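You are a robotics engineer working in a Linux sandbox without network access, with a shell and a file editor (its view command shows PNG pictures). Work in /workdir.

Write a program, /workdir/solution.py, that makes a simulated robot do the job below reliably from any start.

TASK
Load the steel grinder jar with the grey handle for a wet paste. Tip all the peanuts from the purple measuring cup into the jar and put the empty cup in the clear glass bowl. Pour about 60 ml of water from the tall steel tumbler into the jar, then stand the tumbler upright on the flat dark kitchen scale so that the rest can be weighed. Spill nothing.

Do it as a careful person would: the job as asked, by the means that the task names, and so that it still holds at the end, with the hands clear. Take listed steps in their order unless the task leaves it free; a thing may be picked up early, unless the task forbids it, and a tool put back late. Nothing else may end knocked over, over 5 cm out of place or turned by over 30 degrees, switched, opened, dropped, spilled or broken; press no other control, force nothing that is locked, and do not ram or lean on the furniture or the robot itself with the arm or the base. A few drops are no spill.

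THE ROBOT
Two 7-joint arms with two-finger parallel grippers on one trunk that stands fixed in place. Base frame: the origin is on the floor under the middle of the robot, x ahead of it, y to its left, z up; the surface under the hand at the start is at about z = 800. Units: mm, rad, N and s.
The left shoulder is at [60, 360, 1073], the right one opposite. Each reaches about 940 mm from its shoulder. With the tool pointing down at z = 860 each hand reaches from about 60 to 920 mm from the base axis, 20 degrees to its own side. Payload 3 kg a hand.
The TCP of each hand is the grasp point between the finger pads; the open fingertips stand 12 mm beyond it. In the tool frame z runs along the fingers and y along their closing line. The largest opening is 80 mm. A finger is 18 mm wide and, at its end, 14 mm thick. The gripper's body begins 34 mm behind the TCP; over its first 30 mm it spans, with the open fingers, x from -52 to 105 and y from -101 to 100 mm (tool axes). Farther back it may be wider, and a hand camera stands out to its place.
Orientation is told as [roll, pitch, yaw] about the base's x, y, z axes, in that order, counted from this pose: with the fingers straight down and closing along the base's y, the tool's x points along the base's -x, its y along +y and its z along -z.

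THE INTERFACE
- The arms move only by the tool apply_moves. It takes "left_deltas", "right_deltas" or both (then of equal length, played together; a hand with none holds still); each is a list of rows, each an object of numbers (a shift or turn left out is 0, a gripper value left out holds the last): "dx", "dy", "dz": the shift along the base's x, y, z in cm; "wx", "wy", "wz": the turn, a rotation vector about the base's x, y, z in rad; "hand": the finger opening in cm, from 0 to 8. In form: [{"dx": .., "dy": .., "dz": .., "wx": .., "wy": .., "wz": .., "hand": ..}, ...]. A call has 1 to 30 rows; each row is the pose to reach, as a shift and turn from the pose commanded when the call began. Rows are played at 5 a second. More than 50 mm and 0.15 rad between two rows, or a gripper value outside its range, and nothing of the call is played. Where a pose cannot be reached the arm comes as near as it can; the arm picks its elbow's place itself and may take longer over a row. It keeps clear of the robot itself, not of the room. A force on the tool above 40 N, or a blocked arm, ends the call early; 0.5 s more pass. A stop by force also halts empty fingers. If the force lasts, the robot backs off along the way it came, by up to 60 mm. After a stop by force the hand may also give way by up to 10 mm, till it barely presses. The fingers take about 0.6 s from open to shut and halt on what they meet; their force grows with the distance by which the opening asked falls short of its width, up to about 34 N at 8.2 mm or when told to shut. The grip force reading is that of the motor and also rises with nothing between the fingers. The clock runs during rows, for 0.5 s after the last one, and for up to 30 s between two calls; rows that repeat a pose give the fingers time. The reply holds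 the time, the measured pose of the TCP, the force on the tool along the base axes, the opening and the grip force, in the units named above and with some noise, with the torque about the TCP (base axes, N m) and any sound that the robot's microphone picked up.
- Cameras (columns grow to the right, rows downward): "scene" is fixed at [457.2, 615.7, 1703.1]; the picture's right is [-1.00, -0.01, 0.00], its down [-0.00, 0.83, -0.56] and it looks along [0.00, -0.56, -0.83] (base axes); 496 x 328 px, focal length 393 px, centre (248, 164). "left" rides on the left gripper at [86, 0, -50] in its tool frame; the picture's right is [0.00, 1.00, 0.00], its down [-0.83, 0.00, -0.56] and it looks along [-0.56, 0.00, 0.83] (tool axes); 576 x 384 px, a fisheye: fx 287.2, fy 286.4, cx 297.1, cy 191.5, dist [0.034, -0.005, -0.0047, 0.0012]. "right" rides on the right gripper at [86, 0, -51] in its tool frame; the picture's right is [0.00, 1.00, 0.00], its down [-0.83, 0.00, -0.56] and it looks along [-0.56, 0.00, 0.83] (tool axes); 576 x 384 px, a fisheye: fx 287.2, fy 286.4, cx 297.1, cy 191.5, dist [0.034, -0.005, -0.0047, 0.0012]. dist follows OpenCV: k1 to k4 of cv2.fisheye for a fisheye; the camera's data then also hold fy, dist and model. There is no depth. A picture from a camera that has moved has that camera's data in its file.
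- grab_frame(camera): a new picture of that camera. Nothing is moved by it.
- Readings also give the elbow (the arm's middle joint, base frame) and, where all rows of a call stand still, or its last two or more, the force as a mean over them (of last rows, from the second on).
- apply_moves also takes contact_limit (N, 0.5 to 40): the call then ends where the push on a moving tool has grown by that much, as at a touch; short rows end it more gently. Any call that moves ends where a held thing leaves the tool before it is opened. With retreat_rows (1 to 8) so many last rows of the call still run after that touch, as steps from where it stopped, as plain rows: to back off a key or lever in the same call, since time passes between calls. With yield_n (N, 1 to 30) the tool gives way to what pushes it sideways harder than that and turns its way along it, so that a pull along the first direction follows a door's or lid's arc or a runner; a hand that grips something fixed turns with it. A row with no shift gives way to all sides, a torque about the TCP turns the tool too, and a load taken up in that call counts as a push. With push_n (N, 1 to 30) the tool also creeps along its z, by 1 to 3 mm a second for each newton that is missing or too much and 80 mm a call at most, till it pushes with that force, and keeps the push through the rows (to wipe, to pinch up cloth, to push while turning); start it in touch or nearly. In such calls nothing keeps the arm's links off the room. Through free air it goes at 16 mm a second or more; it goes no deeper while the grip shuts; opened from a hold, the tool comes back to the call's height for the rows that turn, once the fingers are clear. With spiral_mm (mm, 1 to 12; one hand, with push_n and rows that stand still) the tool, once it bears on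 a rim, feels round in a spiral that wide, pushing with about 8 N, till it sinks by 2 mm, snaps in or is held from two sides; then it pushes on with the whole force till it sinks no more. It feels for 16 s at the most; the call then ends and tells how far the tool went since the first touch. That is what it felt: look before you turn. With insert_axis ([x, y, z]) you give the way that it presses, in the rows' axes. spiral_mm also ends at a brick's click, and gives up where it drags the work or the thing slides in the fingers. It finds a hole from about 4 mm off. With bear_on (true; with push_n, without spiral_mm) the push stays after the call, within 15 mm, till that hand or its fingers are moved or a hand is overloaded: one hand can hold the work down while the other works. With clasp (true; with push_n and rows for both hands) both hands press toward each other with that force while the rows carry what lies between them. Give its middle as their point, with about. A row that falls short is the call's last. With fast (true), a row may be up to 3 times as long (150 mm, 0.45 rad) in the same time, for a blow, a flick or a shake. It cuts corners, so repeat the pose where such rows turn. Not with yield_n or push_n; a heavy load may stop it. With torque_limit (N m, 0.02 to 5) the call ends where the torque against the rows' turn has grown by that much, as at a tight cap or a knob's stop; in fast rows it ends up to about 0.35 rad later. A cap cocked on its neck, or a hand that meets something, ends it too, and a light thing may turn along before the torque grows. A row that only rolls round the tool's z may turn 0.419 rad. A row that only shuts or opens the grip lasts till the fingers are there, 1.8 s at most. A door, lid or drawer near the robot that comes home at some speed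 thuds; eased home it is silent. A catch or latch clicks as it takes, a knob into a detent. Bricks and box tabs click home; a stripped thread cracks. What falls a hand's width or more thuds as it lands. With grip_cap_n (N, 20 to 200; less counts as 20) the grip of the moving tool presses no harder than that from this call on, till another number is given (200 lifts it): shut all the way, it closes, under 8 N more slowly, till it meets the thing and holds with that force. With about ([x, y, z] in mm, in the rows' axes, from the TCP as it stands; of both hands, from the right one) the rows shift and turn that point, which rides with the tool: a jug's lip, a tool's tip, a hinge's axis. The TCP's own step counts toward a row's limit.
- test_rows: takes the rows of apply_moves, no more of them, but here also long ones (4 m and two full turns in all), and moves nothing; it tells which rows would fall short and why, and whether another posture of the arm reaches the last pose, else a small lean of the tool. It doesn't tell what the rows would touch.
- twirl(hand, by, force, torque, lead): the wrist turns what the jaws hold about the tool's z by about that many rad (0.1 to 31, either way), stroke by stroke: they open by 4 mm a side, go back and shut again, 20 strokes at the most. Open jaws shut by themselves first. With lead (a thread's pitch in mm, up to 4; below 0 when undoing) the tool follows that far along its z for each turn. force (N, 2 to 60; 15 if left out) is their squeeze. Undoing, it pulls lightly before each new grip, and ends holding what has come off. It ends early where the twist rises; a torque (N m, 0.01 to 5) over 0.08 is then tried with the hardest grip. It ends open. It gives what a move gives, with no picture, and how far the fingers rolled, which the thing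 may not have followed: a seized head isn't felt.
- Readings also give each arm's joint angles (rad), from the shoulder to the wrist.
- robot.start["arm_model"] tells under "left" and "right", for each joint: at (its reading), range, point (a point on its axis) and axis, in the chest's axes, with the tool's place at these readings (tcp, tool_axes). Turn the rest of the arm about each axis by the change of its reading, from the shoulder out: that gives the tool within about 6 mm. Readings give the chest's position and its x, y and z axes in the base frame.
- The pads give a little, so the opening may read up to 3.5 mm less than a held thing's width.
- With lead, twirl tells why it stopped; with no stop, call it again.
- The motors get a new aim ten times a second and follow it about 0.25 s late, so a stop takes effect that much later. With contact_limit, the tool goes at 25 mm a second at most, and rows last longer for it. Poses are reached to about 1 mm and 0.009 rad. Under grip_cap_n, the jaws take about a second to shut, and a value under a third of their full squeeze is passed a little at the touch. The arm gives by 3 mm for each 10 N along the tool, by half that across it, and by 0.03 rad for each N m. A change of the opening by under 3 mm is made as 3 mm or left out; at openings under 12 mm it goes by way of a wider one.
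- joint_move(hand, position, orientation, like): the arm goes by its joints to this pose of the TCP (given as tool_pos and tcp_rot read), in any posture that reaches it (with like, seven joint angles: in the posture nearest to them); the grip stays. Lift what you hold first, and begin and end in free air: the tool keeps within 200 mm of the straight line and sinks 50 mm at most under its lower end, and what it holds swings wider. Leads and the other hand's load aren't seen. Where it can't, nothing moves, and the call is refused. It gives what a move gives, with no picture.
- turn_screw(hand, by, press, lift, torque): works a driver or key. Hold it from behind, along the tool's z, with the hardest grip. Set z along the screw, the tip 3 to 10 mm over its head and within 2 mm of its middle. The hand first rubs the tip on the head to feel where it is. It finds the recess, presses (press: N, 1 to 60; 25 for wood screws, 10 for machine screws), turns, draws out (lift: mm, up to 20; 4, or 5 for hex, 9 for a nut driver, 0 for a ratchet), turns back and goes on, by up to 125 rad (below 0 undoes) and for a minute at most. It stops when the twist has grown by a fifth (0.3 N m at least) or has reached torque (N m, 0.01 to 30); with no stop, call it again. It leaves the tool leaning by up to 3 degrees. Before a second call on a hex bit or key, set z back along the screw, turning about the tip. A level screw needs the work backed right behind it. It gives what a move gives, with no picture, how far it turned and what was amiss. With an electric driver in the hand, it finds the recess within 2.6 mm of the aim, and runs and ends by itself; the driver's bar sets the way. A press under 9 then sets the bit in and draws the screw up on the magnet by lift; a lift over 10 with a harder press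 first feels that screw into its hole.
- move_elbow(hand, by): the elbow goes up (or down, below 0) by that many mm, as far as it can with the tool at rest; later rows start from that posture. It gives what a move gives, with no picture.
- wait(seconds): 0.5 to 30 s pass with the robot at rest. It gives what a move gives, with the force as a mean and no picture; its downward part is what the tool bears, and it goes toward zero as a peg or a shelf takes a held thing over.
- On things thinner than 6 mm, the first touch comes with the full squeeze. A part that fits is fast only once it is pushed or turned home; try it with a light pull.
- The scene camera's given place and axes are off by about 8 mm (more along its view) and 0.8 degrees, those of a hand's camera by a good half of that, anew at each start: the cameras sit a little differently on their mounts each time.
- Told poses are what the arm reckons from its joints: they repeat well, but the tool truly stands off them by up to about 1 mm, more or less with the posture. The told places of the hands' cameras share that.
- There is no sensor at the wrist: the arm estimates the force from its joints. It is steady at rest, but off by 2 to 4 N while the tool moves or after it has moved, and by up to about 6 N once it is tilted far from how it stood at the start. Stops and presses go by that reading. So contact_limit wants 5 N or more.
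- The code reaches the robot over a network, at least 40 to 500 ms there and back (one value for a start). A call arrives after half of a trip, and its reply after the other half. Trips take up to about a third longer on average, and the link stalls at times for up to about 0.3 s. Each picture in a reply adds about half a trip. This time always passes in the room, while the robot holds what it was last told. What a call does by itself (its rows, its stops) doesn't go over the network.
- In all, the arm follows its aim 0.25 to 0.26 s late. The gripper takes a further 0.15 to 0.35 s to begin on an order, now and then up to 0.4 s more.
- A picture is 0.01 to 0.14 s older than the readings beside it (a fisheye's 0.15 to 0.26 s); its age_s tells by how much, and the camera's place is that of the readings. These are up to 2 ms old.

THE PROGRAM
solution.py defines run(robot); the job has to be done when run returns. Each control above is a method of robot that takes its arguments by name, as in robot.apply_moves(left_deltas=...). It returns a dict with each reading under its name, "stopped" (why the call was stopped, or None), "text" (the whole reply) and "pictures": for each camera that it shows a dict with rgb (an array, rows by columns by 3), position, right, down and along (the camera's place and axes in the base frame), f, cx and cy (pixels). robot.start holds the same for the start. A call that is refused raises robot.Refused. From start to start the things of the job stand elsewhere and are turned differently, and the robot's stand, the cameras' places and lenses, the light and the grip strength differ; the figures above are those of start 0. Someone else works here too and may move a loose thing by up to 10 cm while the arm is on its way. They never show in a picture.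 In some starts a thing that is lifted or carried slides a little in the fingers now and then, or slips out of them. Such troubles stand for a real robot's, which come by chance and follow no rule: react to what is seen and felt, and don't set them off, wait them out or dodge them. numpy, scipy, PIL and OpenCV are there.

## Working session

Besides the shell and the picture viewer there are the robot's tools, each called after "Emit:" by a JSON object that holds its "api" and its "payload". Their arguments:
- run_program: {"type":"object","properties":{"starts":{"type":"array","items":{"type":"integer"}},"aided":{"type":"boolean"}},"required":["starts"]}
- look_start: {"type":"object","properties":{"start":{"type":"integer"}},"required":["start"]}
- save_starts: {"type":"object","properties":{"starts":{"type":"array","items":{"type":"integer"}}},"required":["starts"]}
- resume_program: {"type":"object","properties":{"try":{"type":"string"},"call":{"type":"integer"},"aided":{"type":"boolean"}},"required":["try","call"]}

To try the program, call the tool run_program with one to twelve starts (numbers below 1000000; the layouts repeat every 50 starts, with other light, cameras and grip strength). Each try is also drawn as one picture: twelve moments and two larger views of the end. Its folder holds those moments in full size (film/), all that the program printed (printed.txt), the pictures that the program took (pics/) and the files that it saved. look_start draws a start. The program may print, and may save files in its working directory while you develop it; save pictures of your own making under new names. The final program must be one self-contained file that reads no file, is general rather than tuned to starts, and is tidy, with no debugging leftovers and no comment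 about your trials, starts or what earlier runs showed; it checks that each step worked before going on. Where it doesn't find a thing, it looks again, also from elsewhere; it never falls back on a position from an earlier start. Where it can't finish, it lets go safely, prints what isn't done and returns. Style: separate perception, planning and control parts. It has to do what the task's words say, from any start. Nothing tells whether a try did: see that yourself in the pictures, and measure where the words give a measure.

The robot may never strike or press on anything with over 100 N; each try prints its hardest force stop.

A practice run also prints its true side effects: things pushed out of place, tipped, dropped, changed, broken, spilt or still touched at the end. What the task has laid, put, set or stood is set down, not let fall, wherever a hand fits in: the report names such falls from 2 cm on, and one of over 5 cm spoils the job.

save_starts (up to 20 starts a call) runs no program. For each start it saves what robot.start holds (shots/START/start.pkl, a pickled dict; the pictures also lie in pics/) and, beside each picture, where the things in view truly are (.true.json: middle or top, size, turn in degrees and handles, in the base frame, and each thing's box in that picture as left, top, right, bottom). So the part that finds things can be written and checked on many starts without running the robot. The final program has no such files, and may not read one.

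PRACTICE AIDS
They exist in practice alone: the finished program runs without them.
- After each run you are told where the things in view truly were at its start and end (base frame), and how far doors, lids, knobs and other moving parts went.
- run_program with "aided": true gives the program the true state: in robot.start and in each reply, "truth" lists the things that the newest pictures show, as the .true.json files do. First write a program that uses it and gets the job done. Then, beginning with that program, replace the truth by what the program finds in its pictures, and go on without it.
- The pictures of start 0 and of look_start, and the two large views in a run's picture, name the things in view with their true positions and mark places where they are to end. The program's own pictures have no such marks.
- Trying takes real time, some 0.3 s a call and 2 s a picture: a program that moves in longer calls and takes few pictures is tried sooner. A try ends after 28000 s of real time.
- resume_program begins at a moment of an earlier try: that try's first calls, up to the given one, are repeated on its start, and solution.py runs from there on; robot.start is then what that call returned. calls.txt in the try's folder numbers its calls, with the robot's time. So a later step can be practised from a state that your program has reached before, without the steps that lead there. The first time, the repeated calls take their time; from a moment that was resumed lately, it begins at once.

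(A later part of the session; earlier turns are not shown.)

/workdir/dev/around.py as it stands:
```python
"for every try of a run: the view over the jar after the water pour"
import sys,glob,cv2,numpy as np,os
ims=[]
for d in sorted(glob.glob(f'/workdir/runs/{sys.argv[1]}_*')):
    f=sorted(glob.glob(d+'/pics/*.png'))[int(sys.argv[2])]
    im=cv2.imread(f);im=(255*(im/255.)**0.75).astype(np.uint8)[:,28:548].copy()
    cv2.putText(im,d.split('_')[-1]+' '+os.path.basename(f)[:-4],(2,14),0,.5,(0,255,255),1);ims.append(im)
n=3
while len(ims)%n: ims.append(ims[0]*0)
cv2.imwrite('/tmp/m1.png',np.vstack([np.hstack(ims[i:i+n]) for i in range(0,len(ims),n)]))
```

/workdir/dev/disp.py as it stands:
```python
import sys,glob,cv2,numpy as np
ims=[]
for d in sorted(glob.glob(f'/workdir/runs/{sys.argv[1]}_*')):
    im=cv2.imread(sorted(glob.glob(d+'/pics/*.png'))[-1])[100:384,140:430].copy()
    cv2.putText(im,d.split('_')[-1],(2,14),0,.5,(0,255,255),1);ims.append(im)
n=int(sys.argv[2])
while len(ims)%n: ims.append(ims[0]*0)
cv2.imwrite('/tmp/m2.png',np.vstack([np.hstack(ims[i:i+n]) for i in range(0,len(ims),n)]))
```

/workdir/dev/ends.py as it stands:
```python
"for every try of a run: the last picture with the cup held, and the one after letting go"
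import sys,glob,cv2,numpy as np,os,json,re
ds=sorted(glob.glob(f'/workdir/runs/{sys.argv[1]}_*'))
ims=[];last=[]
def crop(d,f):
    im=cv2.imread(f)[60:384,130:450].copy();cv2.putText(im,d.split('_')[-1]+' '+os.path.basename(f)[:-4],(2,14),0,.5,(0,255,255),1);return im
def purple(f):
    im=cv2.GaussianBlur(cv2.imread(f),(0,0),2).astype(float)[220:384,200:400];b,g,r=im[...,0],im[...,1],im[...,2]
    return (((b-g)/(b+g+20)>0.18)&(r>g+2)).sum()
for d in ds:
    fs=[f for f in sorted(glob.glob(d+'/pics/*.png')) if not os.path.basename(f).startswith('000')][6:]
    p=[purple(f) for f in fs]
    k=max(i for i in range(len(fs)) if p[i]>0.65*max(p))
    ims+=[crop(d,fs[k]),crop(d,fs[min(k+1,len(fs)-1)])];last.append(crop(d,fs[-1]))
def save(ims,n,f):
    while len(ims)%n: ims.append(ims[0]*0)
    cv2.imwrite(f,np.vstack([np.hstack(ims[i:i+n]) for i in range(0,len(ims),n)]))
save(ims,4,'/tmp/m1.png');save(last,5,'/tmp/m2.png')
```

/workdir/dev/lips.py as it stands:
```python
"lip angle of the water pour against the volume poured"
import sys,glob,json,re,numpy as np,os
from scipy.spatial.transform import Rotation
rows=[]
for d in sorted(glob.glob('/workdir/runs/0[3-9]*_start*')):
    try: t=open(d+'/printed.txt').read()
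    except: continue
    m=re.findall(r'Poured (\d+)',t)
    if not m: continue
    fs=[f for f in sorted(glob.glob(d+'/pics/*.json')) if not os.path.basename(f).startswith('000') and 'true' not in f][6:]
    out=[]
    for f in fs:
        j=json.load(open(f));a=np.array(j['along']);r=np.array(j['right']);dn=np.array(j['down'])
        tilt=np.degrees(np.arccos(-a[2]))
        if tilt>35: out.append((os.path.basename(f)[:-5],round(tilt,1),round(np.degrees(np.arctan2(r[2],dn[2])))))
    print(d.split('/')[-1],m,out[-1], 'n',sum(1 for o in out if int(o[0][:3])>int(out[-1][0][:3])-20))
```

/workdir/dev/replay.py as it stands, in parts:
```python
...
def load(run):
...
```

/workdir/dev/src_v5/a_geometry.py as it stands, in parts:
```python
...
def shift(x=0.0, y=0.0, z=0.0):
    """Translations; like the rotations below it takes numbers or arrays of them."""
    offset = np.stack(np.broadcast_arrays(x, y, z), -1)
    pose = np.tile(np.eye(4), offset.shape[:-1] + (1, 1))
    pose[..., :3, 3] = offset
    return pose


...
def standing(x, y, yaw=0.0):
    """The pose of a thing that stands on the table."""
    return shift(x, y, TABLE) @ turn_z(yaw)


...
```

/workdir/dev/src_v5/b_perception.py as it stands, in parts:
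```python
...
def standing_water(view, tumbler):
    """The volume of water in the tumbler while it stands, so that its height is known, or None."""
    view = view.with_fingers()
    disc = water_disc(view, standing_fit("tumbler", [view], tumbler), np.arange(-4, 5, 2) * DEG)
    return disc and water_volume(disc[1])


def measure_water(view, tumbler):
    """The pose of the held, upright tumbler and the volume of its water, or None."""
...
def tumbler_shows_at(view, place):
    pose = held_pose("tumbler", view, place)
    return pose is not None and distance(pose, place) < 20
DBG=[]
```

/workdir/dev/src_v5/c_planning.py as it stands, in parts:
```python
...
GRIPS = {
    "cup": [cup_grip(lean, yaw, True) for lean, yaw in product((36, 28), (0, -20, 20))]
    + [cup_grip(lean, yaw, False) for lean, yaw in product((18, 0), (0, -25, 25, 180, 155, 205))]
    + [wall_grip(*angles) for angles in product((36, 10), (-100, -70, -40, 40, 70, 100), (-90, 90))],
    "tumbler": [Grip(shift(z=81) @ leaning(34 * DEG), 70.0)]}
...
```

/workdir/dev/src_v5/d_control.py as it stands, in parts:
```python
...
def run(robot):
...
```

Emit:
{"api": "run_program", "payload": {"starts": [40,41,42,43,44,45,46,47,48,49], "aided": false}}

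```text
start 40: the program ran to its end; ended at 227 s after 104 calls; force stops 0; side effects: none; picture: runs/057_start40/film.png
truly, at the start (base frame, mm): measuring cup middle [468.0, 53.0, 817.0], turned 36.0 degrees; grinder jar middle [767.0, 215.0, 856.0], turned -96.0 degrees; glass mixing bowl middle [415.0, -182.0, 844.0], turned 7.0 degrees; water tumbler middle [309.0, 139.0, 848.0], turned 65.0 degrees; kitchen scale pan top [428.0, 350.0, 818.0], turned -90.0 degrees; kitchen scale middle [410.0, 350.0, 809.0], turned -90.0 degrees; lid latch middle [775.0, 287.0, 904.0], slid to 0.0 (shut 0.0, open 9.0); grinder jar lid middle [645.0, 385.0, 823.0], turned -90.0 degrees; kitchen scale tare button middle [324.0, 295.0, 819.0], slid to -0.0 (shut 0.0, open 2.0); steel bowl middle [615.0, 550.0, 828.0], turned -90.0 degrees
truly, at the end (base frame, mm): measuring cup middle [431.0, -175.0, 825.0], turned -11.0 degrees; grinder jar middle [767.0, 215.0, 856.0], turned -96.0 degrees; glass mixing bowl middle [415.0, -182.0, 844.0], turned 8.0 degrees; water tumbler middle [430.0, 352.0, 866.0], turned 92.0 degrees; kitchen scale pan top [428.0, 350.0, 818.0], turned -90.0 degrees
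truly, parts that move: lid latch slides from 0 (shut) to 9 (open) mm: 0 at the start, 0 to 0 on the way, 0 at the end; kitchen scale tare button slides from 0 (shut) to 2 (open) mm: -0 at the start, -0 to -0 on the way, -0 at the end; jar spindle turns from 0 (shut) to 360 (open) degrees: -0 at the start, -0 to -0 on the way, -0 at the end; pulse button slides from 0 (shut) to 4 (open) mm: -0 at the start, -0 to -0 on the way, -0 at the end; drive coupler turns from 0 (shut) to 360 (open) degrees: -0 at the start, -0 to -0 on the way, -0 at the end; speed dial turns from 0 (shut) to 135 (open) degrees: 0 at the start, 0 to 0 on the way, 0 at the end
Poured 58 ml of water.
The job is done.

start 41: the program ran to its end; ended at 250 s after 107 calls; force stops 0; side effects: none; picture: runs/057_start41/film.png
truly, at the start (base frame, mm): measuring cup middle [565.0, 186.0, 817.0], turned 176.0 degrees; grinder jar middle [809.0, 102.0, 856.0], turned -40.0 degrees; glass mixing bowl middle [418.0, -327.0, 844.0], turned 37.0 degrees; water tumbler middle [622.0, 68.0, 848.0], turned -128.0 degrees; kitchen scale pan top [478.0, 350.0, 818.0], turned -90.0 degrees; tablespoon middle [721.0, -145.0, 809.0], turned -101.0 degrees; coconut slice middle [729.0, -89.0, 811.0], turned -102.0 degrees; coconut slice middle [740.0, -90.0, 808.0], turned -101.0 degrees; coconut slice middle [724.0, -78.0, 806.0], turned -101.0 degrees; lid latch middle [753.0, 149.0, 904.0], slid to 0.0 (shut 0.0, open 9.0); dough ball middle [655.0, -410.0, 816.0]; grinder jar lid middle [695.0, 385.0, 823.0], turned -90.0 degrees
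truly, at the end (base frame, mm): measuring cup middle [414.0, -311.0, 824.0], turned 134.0 degrees; grinder jar middle [809.0, 102.0, 856.0], turned -40.0 degrees; glass mixing bowl middle [418.0, -327.0, 844.0], turned 37.0 degrees; water tumbler middle [474.0, 352.0, 866.0], turned -124.0 degrees; kitchen scale pan top [478.0, 350.0, 818.0], turned -90.0 degrees
truly, parts that move: lid latch slides from 0 (shut) to 9 (open) mm: 0 at the start, 0 to 0 on the way, 0 at the end; jar spindle turns from 0 (shut) to 360 (open) degrees: -0 at the start, -0 to -0 on the way, 0 at the end; kitchen scale tare button slides from 0 (shut) to 2 (open) mm: -0 at the start, -0 to -0 on the way, -0 at the end; pulse button slides from 0 (shut) to 4 (open) mm: -0 at the start, -0 to -0 on the way, -0 at the end; speed dial turns from 0 (shut) to 135 (open) degrees: 0 at the start, 0 to 0 on the way, 0 at the end
Poured 58 ml of water.
The job is done.

start 42: the program ran to its end; ended at 275 s after 118 calls; force stops 0; side effects: none; picture: runs/057_start42/film.png
truly, at the start (base frame, mm): measuring cup middle [536.0, -158.0, 817.0], turned 88.0 degrees; grinder jar middle [596.0, 131.0, 856.0], turned -175.0 degrees; glass mixing bowl middle [353.0, -390.0, 844.0], turned -85.0 degrees; water tumbler middle [281.0, -35.0, 848.0], turned 126.0 degrees; kitchen scale pan top [378.0, 300.0, 818.0], turned -90.0 degrees; lid latch middle [668.0, 138.0, 904.0], slid to 0.0 (shut 0.0, open 9.0); jar spindle middle [573.0, 129.0, 831.0], turned to -0.0 degrees (shut 0.0, open 360.0); tablespoon middle [621.0, -195.0, 809.0], turned -101.0 degrees; coconut slice middle [629.0, -139.0, 811.0], turned -102.0 degrees; coconut slice middle [640.0, -140.0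, 808.0], turned -101.0 degrees; coconut slice middle [624.0, -128.0, 806.0], turned -101.0 degrees
truly, at the end (base frame, mm): measuring cup middle [350.0, -374.0, 823.0], turned 120.0 degrees; grinder jar middle [596.0, 131.0, 856.0], turned -175.0 degrees; glass mixing bowl middle [352.0, -389.0, 844.0], turned -87.0 degrees; water tumbler middle [380.0, 302.0, 866.0], turned 166.0 degrees; kitchen scale pan top [378.0, 300.0, 818.0], turned -90.0 degrees
truly, parts that move: lid latch slides from 0 (shut) to 9 (open) mm: 0 at the start, 0 to 0 on the way, 0 at the end; jar spindle turns from 0 (shut) to 360 (open) degrees: -0 at the start, -0.1 to -0 on the way, -0.1 at the end; pulse button slides from 0 (shut) to 4 (open) mm: -0 at the start, -0 to -0 on the way, -0 at the end; drive coupler turns from 0 (shut) to 360 (open) degrees: -0 at the start, -0 to -0 on the way, -0 at the end; speed dial turns from 0 (shut) to 135 (open) degrees: 0 at the start, 0 to 0 on the way, 0 at the end; kitchen scale tare button slides from 0 (shut) to 2 (open) mm: -0 at the start, -0 to -0 on the way, -0 at the end
Trying anew: not all of the peanuts have come out.
Poured 59 ml of water.
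The job is done.

start 43: the program ran to its end; ended at 277 s after 122 calls; force stops 0; side effects: none; picture: runs/057_start43/film.png
truly, at the start (base frame, mm): measuring cup middle [545.0, 134.0, 817.0], turned -2.0 degrees; grinder jar middle [637.0, -5.0, 856.0], turned -175.0 degrees; glass mixing bowl middle [366.0, -220.0, 844.0], turned -61.0 degrees; water tumbler middle [293.0, 112.0, 848.0], turned 146.0 degrees; kitchen scale pan top [378.0, 300.0, 818.0], turned -90.0 degrees; tablespoon middle [621.0, -195.0, 809.0], turned -101.0 degrees; coconut slice middle [629.0, -139.0, 811.0], turned -102.0 degrees; lid latch middle [710.0, 1.0, 904.0], slid to 0.0 (shut 0.0, open 9.0); coconut slice middle [624.0, -128.0, 806.0], turned -101.0 degrees; coconut slice middle [640.0, -139.0, 808.0], turned -101.0 degrees; jar spindle middle [614.0, -7.0, 831.0], turned to -0.0 degrees (shut 0.0, open 360.0)
truly, at the end (base frame, mm): measuring cup middle [382.0, -211.0, 825.0], turned 63.0 degrees; grinder jar middle [637.0, -5.0, 856.0], turned -175.0 degrees; glass mixing bowl middle [366.0, -220.0, 844.0], turned -61.0 degrees; water tumbler middle [371.0, 301.0, 866.0], turned -78.0 degrees; kitchen scale pan top [378.0, 300.0, 818.0], turned -90.0 degrees
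truly, parts that move: lid latch slides from 0 (shut) to 9 (open) mm: 0 at the start, 0 to 0 on the way, 0 at the end; jar spindle turns from 0 (shut) to 360 (open) degrees: -0 at the start, -0 to -0 on the way, 0 at the end; pulse button slides from 0 (shut) to 4 (open) mm: -0 at the start, -0 to -0 on the way, -0 at the end; drive coupler turns from 0 (shut) to 360 (open) degrees: -0 at the start, -0 to -0 on the way, -0 at the end; speed dial turns from 0 (shut) to 135 (open) degrees: 0 at the start, 0 to 0 on the way, 0 at the end; kitchen scale tare button slides from 0 (shut) to 2 (open) mm: -0 at the start, -0 to -0 on the way, -0 at the end
Trying anew: not all of the peanuts have come out.
Poured 57 ml of water.
The job is done.

start 44: the program ran to its end; ended at 266 s after 104 calls; force stops 0; side effects: none; picture: runs/057_start44/film.png
truly, at the start (base frame, mm): measuring cup middle [349.0, -92.0, 817.0], turned -169.0 degrees; grinder jar middle [767.0, 94.0, 856.0], turned -91.0 degrees; glass mixing bowl middle [444.0, -302.0, 844.0], turned -29.0 degrees; water tumbler middle [571.0, 10.0, 848.0], turned 43.0 degrees; kitchen scale pan top [428.0, 250.0, 818.0], turned -90.0 degrees; lid latch middle [769.0, 167.0, 904.0], slid to 0.0 (shut 0.0, open 9.0); pulse button middle [790.0, 381.0, 874.0], slid to -0.0 (shut 0.0, open 4.0); grinder jar lid middle [645.0, 285.0, 823.0], turned -90.0 degrees; drive coupler middle [890.0, 420.0, 954.0], turned to -0.0 degrees (shut 0.0, open 360.0); speed dial middle [785.0, 435.0, 868.0], turned to 0.0 degrees (shut 0.0, open 135.0); steel bowl middle [615.0, 450.0, 828.0], turned -90.0 degrees; coconut slice middle [679.0, -189.0, 811.0], turned -102.0 degrees; coconut slice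 middle [690.0, -190.0, 808.0], turned -101.0 degrees; tablespoon middle [671.0, -245.0, 809.0], turned -101.0 degrees; coconut slice middle [674.0, -178.0, 806.0], turned -101.0 degrees; kitchen scale middle [410.0, 250.0, 809.0], turned -90.0 degrees
truly, at the end (base frame, mm): measuring cup middle [428.0, -303.0, 825.0], turned 159.0 degrees; grinder jar middle [767.0, 94.0, 856.0], turned -91.0 degrees; glass mixing bowl middle [444.0, -302.0, 844.0], turned -29.0 degrees; water tumbler middle [422.0, 249.0, 866.0], turned 87.0 degrees; kitchen scale pan top [428.0, 250.0, 818.0], turned -90.0 degrees
truly, parts that move: lid latch slides from 0 (shut) to 9 (open) mm: 0 at the start, 0 to 0 on the way, 0 at the end; pulse button slides from 0 (shut) to 4 (open) mm: -0 at the start, -0 to -0 on the way, -0 at the end; drive coupler turns from 0 (shut) to 360 (open) degrees: -0 at the start, -0 to -0 on the way, -0 at the end; speed dial turns from 0 (shut) to 135 (open) degrees: 0 at the start, 0 to 0 on the way, 0 at the end; jar spindle turns from 0 (shut) to 360 (open) degrees: -0 at the start, -0 to -0 on the way, -0 at the end; kitchen scale tare button slides from 0 (shut) to 2 (open) mm: -0 at the start, -0 to -0 on the way, -0 at the end
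Poured 63 ml of water.
The job is done.

start 45: the program ran to its end; ended at 239 s after 104 calls; force stops 0; side effects: none; picture: runs/057_start45/film.png
truly, at the start (base frame, mm): measuring cup middle [426.0, 18.0, 817.0], turned 100.0 degrees; grinder jar middle [715.0, 65.0, 856.0], turned 118.0 degrees; glass mixing bowl middle [324.0, -233.0, 844.0], turned 68.0 degrees; water tumbler middle [300.0, -22.0, 848.0], turned -25.0 degrees; kitchen scale pan top [378.0, 300.0, 818.0], turned -90.0 degrees; drive coupler middle [840.0, 470.0, 954.0], turned to -0.0 degrees (shut 0.0, open 360.0); pulse button middle [740.0, 431.0, 874.0], slid to -0.0 (shut 0.0, open 4.0); grinder jar lid middle [595.0, 335.0, 823.0], turned -90.0 degrees; speed dial middle [735.0, 485.0, 868.0], turned to 0.0 degrees (shut 0.0, open 135.0); mixer grinder middle [838.0, 470.0, 876.0], turned -90.0 degrees; jar spindle middle [704.0, 85.0, 831.0], turned to -0.0 degrees (shut 0.0, open 360.0); lid latch middle [748.0, 0.0, 904.0], slid to 0.0 (shut 0.0, open 9.0); steel bowl middle [565.0, 500.0, 828.0], turned -90.0 degrees
truly, at the end (base frame, mm): measuring cup middle [345.0, -233.0, 827.0], turned 39.0 degrees; grinder jar middle [715.0, 65.0, 856.0], turned 118.0 degrees; glass mixing bowl middle [324.0, -233.0, 844.0], turned 68.0 degrees; water tumbler middle [381.0, 300.0, 866.0], turned 17.0 degrees; kitchen scale pan top [378.0, 300.0, 818.0], turned -90.0 degrees
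truly, parts that move: drive coupler turns from 0 (shut) to 360 (open) degrees: -0 at the start, -0 to -0 on the way, -0 at the end; pulse button slides from 0 (shut) to 4 (open) mm: -0 at the start, -0 to -0 on the way, -0 at the end; speed dial turns from 0 (shut) to 135 (open) degrees: 0 at the start, 0 to 0 on the way, 0 at the end; jar spindle turns from 0 (shut) to 360 (open) degrees: -0 at the start, -0 to -0 on the way, 0 at the end; lid latch slides from 0 (shut) to 9 (open) mm: 0 at the start, 0 to 0 on the way, 0 at the end; kitchen scale tare button slides from 0 (shut) to 2 (open) mm: -0 at the start, -0 to -0 on the way, -0 at the end
Poured 62 ml of water.
The job is done.

start 46: the program ran to its end; ended at 254 s after 108 calls; force stops 0; side effects: none; picture: runs/057_start46/film.png
truly, at the start (base frame, mm): measuring cup middle [576.0, -29.0, 817.0], turned 173.0 degrees; grinder jar middle [667.0, 134.0, 856.0], turned 28.0 degrees; glass mixing bowl middle [517.0, -328.0, 844.0], turned -72.0 degrees; water tumbler middle [837.0, 270.0, 848.0], turned -7.0 degrees; kitchen scale pan top [578.0, 350.0, 818.0], turned -90.0 degrees; lid latch middle [602.0, 101.0, 904.0], slid to 0.0 (shut 0.0, open 9.0); kitchen scale middle [560.0, 350.0, 809.0], turned -90.0 degrees; kitchen scale tare button middle [474.0, 295.0, 819.0], slid to -0.0 (shut 0.0, open 2.0); jar spindle middle [687.0, 145.0, 831.0], turned to -0.0 degrees (shut 0.0, open 360.0)
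truly, at the end (base frame, mm): measuring cup middle [516.0, -315.0, 823.0], turned 104.0 degrees; grinder jar middle [667.0, 134.0, 856.0], turned 28.0 degrees; glass mixing bowl middle [517.0, -328.0, 844.0], turned -72.0 degrees; water tumbler middle [569.0, 349.0, 866.0], turned 37.0 degrees; kitchen scale pan top [578.0, 350.0, 818.0], turned -90.0 degrees
truly, parts that move: lid latch slides from 0 (shut) to 9 (open) mm: 0 at the start, 0 to 0 on the way, 0 at the end; kitchen scale tare button slides from 0 (shut) to 2 (open) mm: -0 at the start, -0 to -0 on the way, -0 at the end; jar spindle turns from 0 (shut) to 360 (open) degrees: -0 at the start, -0.1 to -0 on the way, -0.1 at the end; pulse button slides from 0 (shut) to 4 (open) mm: -0 at the start, -0 to -0 on the way, -0 at the end; speed dial turns from 0 (shut) to 135 (open) degrees: 0 at the start, 0 to 0 on the way, 0 at the end; drive coupler turns from 0 (shut) to 360 (open) degrees: -0 at the start, -0 to -0 on the way, -0 at the end
Poured 70 ml of water.
The job is done.

start 47: the program ran to its end; ended at 354 s after 153 calls; force stops 0; side effects: none; picture: runs/057_start47/film.png
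truly, at the start (base frame, mm): measuring cup middle [420.0, 70.0, 817.0], turned -148.0 degrees; grinder jar middle [730.0, 154.0, 856.0], turned -19.0 degrees; glass mixing bowl middle [497.0, -145.0, 844.0], turned 2.0 degrees; water tumbler middle [498.0, 192.0, 848.0], turned 30.0 degrees; kitchen scale pan top [478.0, 350.0, 818.0], turned -90.0 degrees; lid latch middle [662.0, 178.0, 904.0], slid to 0.0 (shut 0.0, open 9.0); kitchen scale middle [460.0, 350.0, 809.0], turned -90.0 degrees; kitchen scale tare button middle [374.0, 295.0, 819.0], slid to -0.0 (shut 0.0, open 2.0)
truly, at the end (base frame, mm): measuring cup middle [481.0, -144.0, 824.0], turned 151.0 degrees; grinder jar middle [730.0, 154.0, 856.0], turned -19.0 degrees; glass mixing bowl middle [497.0, -145.0, 844.0], turned 2.0 degrees; water tumbler middle [480.0, 347.0, 866.0], turned 62.0 degrees; kitchen scale pan top [478.0, 350.0, 818.0], turned -90.0 degrees
truly, parts that move: lid latch slides from 0 (shut) to 9 (open) mm: 0 at the start, 0 to 0 on the way, 0 at the end; kitchen scale tare button slides from 0 (shut) to 2 (open) mm: -0 at the start, -0 to -0 on the way, -0 at the end; jar spindle turns from 0 (shut) to 360 (open) degrees: -0 at the start, -0 to -0 on the way, -0 at the end; pulse button slides from 0 (shut) to 4 (open) mm: -0 at the start, -0 to -0 on the way, -0 at the end; speed dial turns from 0 (shut) to 135 (open) degrees: 0 at the start, 0 to 0 on the way, 0 at the end
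Trying anew: the left arm was stopped.
The tumbler has slipped out of the fingers.
Poured 62 ml of water.
The job is done.

start 48: the program ran to its end; ended at 309 s after 134 calls; force stops 0; side effects: none; picture: runs/057_start48/film.png
truly, at the start (base frame, mm): measuring cup middle [404.0, -26.0, 817.0], turned -114.0 degrees; grinder jar middle [819.0, 105.0, 856.0], turned -129.0 degrees; glass mixing bowl middle [404.0, -428.0, 844.0], turned 110.0 degrees; water tumbler middle [520.0, -15.0, 848.0], turned 39.0 degrees; kitchen scale pan top [478.0, 350.0, 818.0], turned -90.0 degrees; kitchen scale middle [460.0, 350.0, 809.0], turned -90.0 degrees; kitchen scale tare button middle [374.0, 295.0, 819.0], slid to -0.0 (shut 0.0, open 2.0); lid latch middle [866.0, 161.0, 904.0], slid to 0.0 (shut 0.0, open 9.0)
truly, at the end (base frame, mm): measuring cup middle [420.0, -430.0, 824.0], turned 23.0 degrees; grinder jar middle [819.0, 105.0, 856.0], turned -129.0 degrees; glass mixing bowl middle [404.0, -428.0, 844.0], turned 110.0 degrees; water tumbler middle [481.0, 347.0, 866.0], turned 70.0 degrees; kitchen scale pan top [478.0, 350.0, 818.0], turned -90.0 degrees
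truly, parts that move: kitchen scale tare button slides from 0 (shut) to 2 (open) mm: -0 at the start, -0 to -0 on the way, -0 at the end; lid latch slides from 0 (shut) to 9 (open) mm: 0 at the start, 0 to 0 on the way, 0 at the end; jar spindle turns from 0 (shut) to 360 (open) degrees: -0 at the start, -0 to -0 on the way, 0 at the end; pulse button slides from 0 (shut) to 4 (open) mm: -0 at the start, -0 to -0 on the way, -0 at the end; speed dial turns from 0 (shut) to 135 (open) degrees: 0 at the start, 0 to 0 on the way, 0 at the end
Poured 55 ml of water.
The job is done.

start 49: the program ran to its end; ended at 318 s after 123 calls; force stops 0; side effects: none; picture: runs/057_start49/film.png
truly, at the start (base frame, mm): measuring cup middle [380.0, 9.0, 817.0], turned 132.0 degrees; grinder jar middle [744.0, 75.0, 856.0], turned -119.0 degrees; glass mixing bowl middle [371.0, -222.0, 844.0], turned 104.0 degrees; water tumbler middle [495.0, 142.0, 848.0], turned 98.0 degrees; kitchen scale pan top [428.0, 300.0, 818.0], turned -90.0 degrees
truly, at the end (base frame, mm): measuring cup middle [381.0, -212.0, 823.0], turned 30.0 degrees; grinder jar middle [744.0, 75.0, 856.0], turned -119.0 degrees; glass mixing bowl middle [371.0, -222.0, 844.0], turned 103.0 degrees; water tumbler middle [423.0, 302.0, 866.0], turned 98.0 degrees; kitchen scale pan top [428.0, 300.0, 818.0], turned -90.0 degrees
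truly, parts that move: jar spindle turns from 0 (shut) to 360 (open) degrees: -0 at the start, -0.1 to -0 on the way, -0.1 at the end; lid latch slides from 0 (shut) to 9 (open) mm: 0 at the start, 0 to 0 on the way, 0 at the end; kitchen scale tare button slides from 0 (shut) to 2 (open) mm: -0 at the start, -0 to -0 on the way, -0 at the end; pulse button slides from 0 (shut) to 4 (open) mm: -0 at the start, -0 to -0 on the way, -0 at the end; drive coupler turns from 0 (shut) to 360 (open) degrees: -0 at the start, -0 to -0 on the way, -0 at the end; speed dial turns from 0 (shut) to 135 (open) degrees: 0 at the start, 0 to 0 on the way, 0 at the end
Trying anew: not all of the peanuts have come out.
Poured 59 ml of water.
The job is done.
```

Emit:
{"api": "save_starts", "payload": {"starts": [40,41,42,43,44,45,46,47,48,49]}}

```text
shots/40: start.pkl, pics/000_scene.true.json, pics/000_right.true.json, pics/000_left.true.json
shots/41: start.pkl, pics/000_scene.true.json, pics/000_right.true.json, pics/000_left.true.json
shots/42: start.pkl, pics/000_scene.true.json, pics/000_right.true.json, pics/000_left.true.json
shots/43: start.pkl, pics/000_scene.true.json, pics/000_right.true.json, pics/000_left.true.json
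shots/44: start.pkl, pics/000_scene.true.json, pics/000_right.true.json, pics/000_left.true.json
shots/45: start.pkl, pics/000_scene.true.json, pics/000_right.true.json, pics/000_left.true.json
shots/46: start.pkl, pics/000_scene.true.json, pics/000_right.true.json, pics/000_left.true.json
shots/47: start.pkl, pics/000_scene.true.json, pics/000_right.true.json, pics/000_left.true.json
shots/48: start.pkl, pics/000_scene.true.json, pics/000_right.true.json, pics/000_left.true.json
shots/49: start.pkl, pics/000_scene.true.json, pics/000_right.true.json, pics/000_left.true.json
```

```bash
cd /workdir/dev; python3 disp.py 057 5; python3 lips.py | sed 's/np.float64//' | grep 057; cat > t82.py <<'EOF'
from replay import *
G=GRIPS['tumbler'][0].pose
for s in range(40,50):
    P,V=load('057_start%d'%s)
    k=-6
    while P[k-1][2]['along'][2]>-0.8: k-=2
    v=V(k-3,70);nom=v.tool@np.linalg.inv(G)
    out=['%d standing %.1f (z %.1f)'%(s,standing_water(v,standing(*nom[:2,3])) or -1,nom[2,3])]
    for j in list(range(k,-3,2))+[-3]:
        v=V(j,70);nom=v.tool@np.linalg.inv(G);m=measure_water(v,nom);rel=np.linalg.inv(nom)@m[0]
        out.append('%s %.1f/%.1f dz %.1f pitch %.1f'%(P[j][0][:3],m[1],standing_water(v,nom) or -1,rel[2,3],np.degrees(rel[0,2])))
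    print(' | '.join(out))
EOF
python3 t82.py
```

```text
056_start34 ['62'] ('057_left', (47.5), 40) n 1
056_start39 ['62'] ('057_left', (47.3), 40) n 1
057_start40 ['58'] ('106_left', (46.0), 0) n 1
057_start41 ['58'] ('109_left', (47.3), 21) n 1
057_start42 ['59'] ('122_left', (46.1), 0) n 1
057_start43 ['57'] ('129_right', (46.5), -1) n 1
057_start44 ['63'] ('109_left', (47.0), 0) n 1
057_start45 ['62'] ('107_left', (46.7), -1) n 1
057_start46 ['70'] ('112_left', (48.4), 0) n 1
057_start47 ['62'] ('153_left', (46.8), -1) n 1
057_start48 ['55'] ('142_left', (47.3), 20) n 1
057_start49 ['59'] ('132_left', (46.9), 0) n 1
40 standing 159.7 (z 799.7) | 103 155.4/161.9 dz 2.2 pitch 1.4 | 111 97.6/104.3 dz 2.4 pitch 0.9 | 116 98.5/104.9 dz 2.3 pitch 0.6
41 standing 161.9 (z 799.7) | 104 149.5/163.0 dz 4.5 pitch 0.4 | 115 93.5/101.6 dz 2.9 pitch 0.4 | 120 97.5/103.4 dz 2.1 pitch -0.0
42 standing 159.6 (z 799.0) | 118 157.8/163.0 dz 1.8 pitch 0.9 | 126 98.4/103.6 dz 1.8 pitch 0.8 | 131 99.5/104.5 dz 1.8 pitch 0.4
43 standing 158.6 (z 799.8) | 125 151.9/159.6 dz 2.5 pitch 1.0 | 133 94.7/99.1 dz 1.6 pitch 0.9 | 138 94.9/99.5 dz 1.6 pitch 0.6
44 standing 157.9 (z 800.0) | 106 155.5/158.0 dz 0.9 pitch 0.7 | 114 92.4/95.9 dz 1.2 pitch 0.3 | 119 94.5/96.7 dz 0.7 pitch 0.2
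45 standing 157.7 (z 799.8) | 104 156.0/159.6 dz 1.2 pitch 1.1 | 112 94.0/97.8 dz 1.2 pitch 1.0 | 117 96.3/98.8 dz 0.9 pitch 0.8
46 standing 155.5 (z 800.2) | 109 157.8/155.5 dz -0.8 pitch 0.2 | 117 87.9/86.1 dz -0.6 pitch 0.2 | 122 89.0/87.0 dz -0.7 pitch 0.1
47 standing -1.0 (z 940.5) | 153 157.2/158.6 dz 0.6 pitch -1.2 | 162 96.3/97.8 dz 0.5 pitch 0.3 | 165 96.4/97.8 dz 0.5 pitch 0.2
48 standing 160.1 (z 800.5) | 138 149.2/158.7 dz 3.1 pitch 0.4 | 146 94.3/96.7 dz 0.8 pitch 0.5 | 151 98.0/98.7 dz 0.2 pitch -0.1
49 standing 159.9 (z 799.5) | 129 155.5/161.3 dz 2.0 pitch 0.8 | 137 96.0/101.3 dz 1.9 pitch 0.5 | 141 98.7/103.0 dz 1.5 pitch 0.1
```

View /tmp/m2.png

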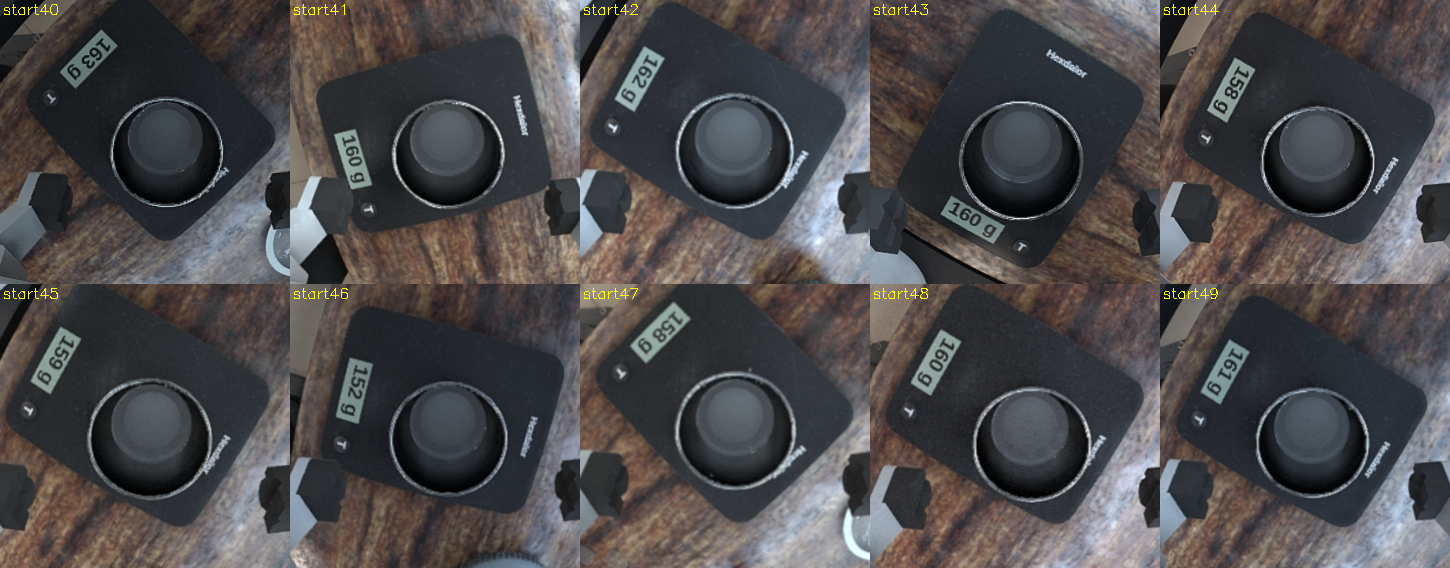

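```bash
cd /workdir/dev; python3 - <<'EOF'
import subprocess,cv2,numpy as np
subprocess.run('python3 ends.py 057',shell=True,check=True)
a=cv2.imread('/tmp/m1.png');cv2.imwrite('/tmp/m3.png',cv2.resize(a,None,fx=.75,fy=.75,interpolation=cv2.INTER_AREA))
subprocess.run('python3 around.py 057 -4',shell=True,check=True)
EOF
```

```text
(no output)
```

View /tmp/m3.png

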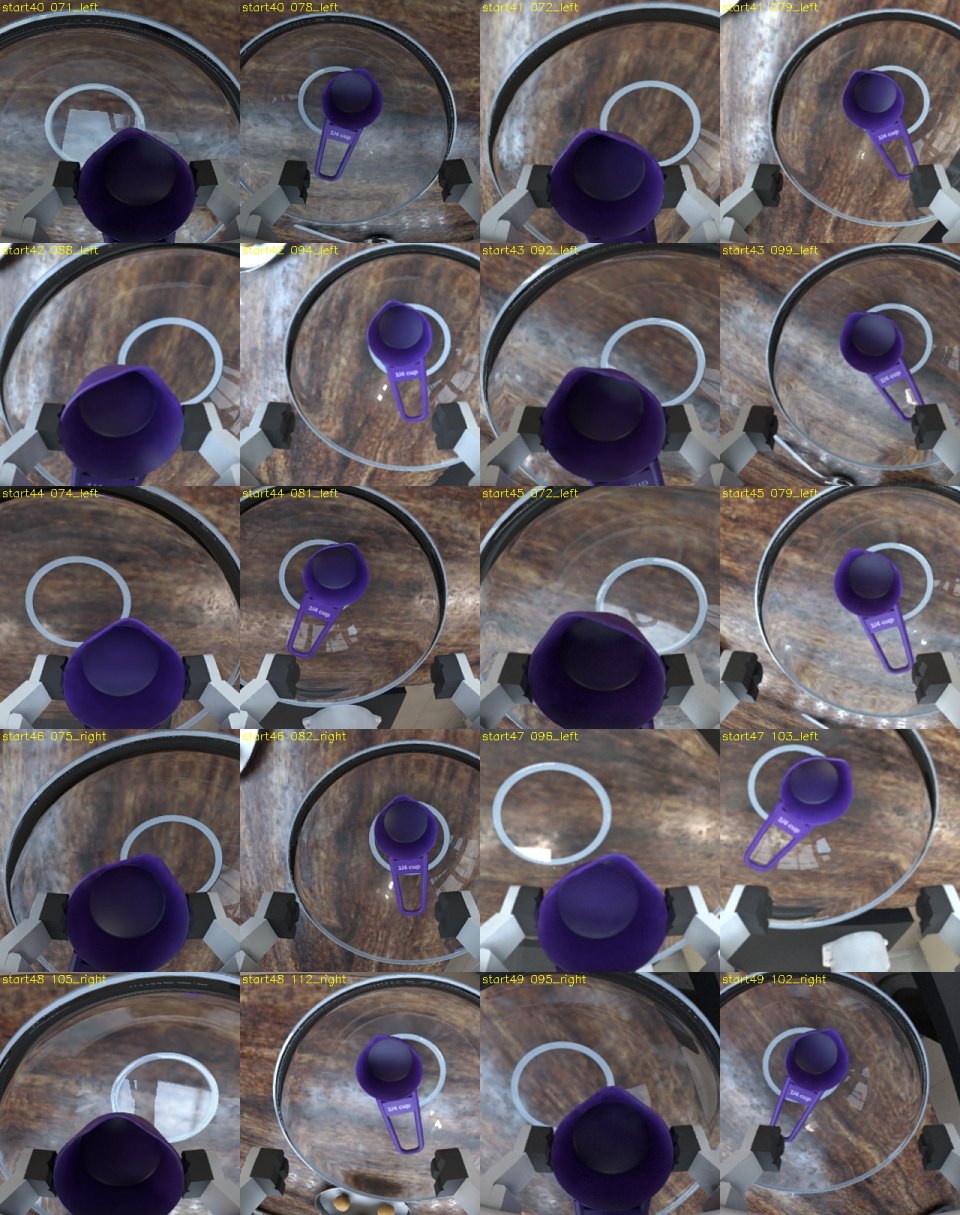

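View /tmp/m1.png

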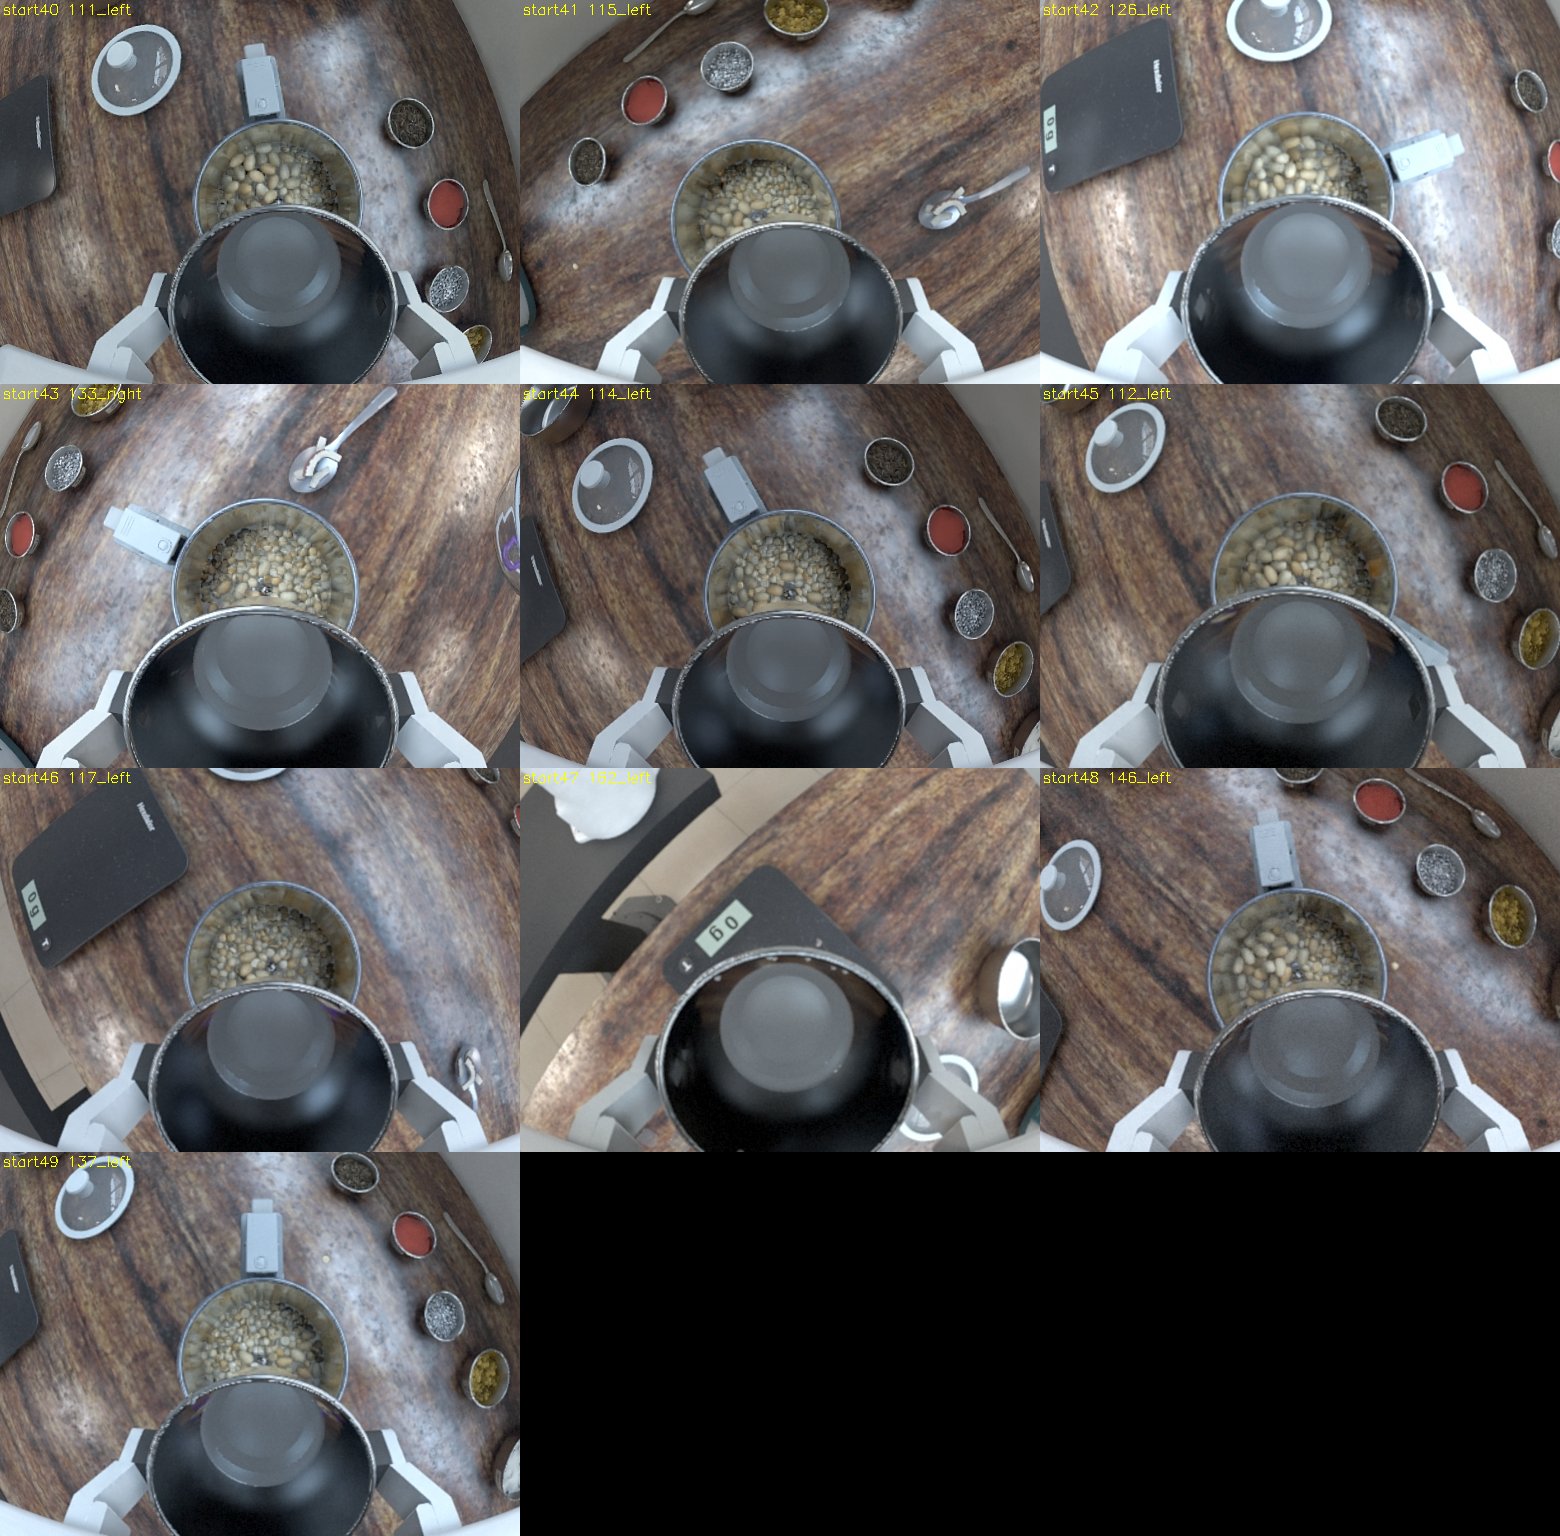

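```bash
cd /workdir/dev; ls ../runs/057_start47/pics/*.png | xargs -n1 basename | tail -18 | tr '\n' ' '; python3 - <<'EOF'
from replay import *
G=GRIPS['tumbler'][0].pose
P,V=load('057_start47')
for k in range(-18,0):
    v=V(k,70);nom=v.tool@np.linalg.inv(G)
    if abs(nom[2,3]-800)<3: print(P[k][0],'standing',standing_water(v,standing(*nom[:2,3])),nom[:2,3].round())
ks=[k for k,p in enumerate(P) if int(p[0][:3])>103]
ims=[]
for k in (ks[0],ks[4],ks[5],ks[-1]):
    im=P[k][2]['rgb'][...,::-1].copy();cv2.putText(im,P[k][0],(2,14),0,.5,(0,255,255),1);ims.append(cv2.resize(im,None,fx=1.25,fy=1.25,interpolation=cv2.INTER_CUBIC))
cv2.imwrite('/tmp/m1.png',np.vstack([np.hstack(ims[:2]),np.hstack(ims[2:])]))
for k in(-2,-1):
    DBG.clear();v=V(k,80);print(tumbler_shows_at(v,shift(479,348,818)),DBG)
EOF
```

```text
096_left.png 103_left.png 109_left.png 112_left.png 118_left.png 126_left.png 132_left.png 135_left.png 141_left.png 144_left.png 148_left.png 150_left.png 153_left.png 158_left.png 162_left.png 165_left.png 170_left.png 176_left.png 118_left standing 160.9244687297704 [499. 192.]
141_left standing 157.43995235407397 [514. 190.]
False [(1.0, np.float64(0.3416666666666667)), (0.8166666666666667, np.float64(0.5))]
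True [(1.0, np.float64(1.0))]
```

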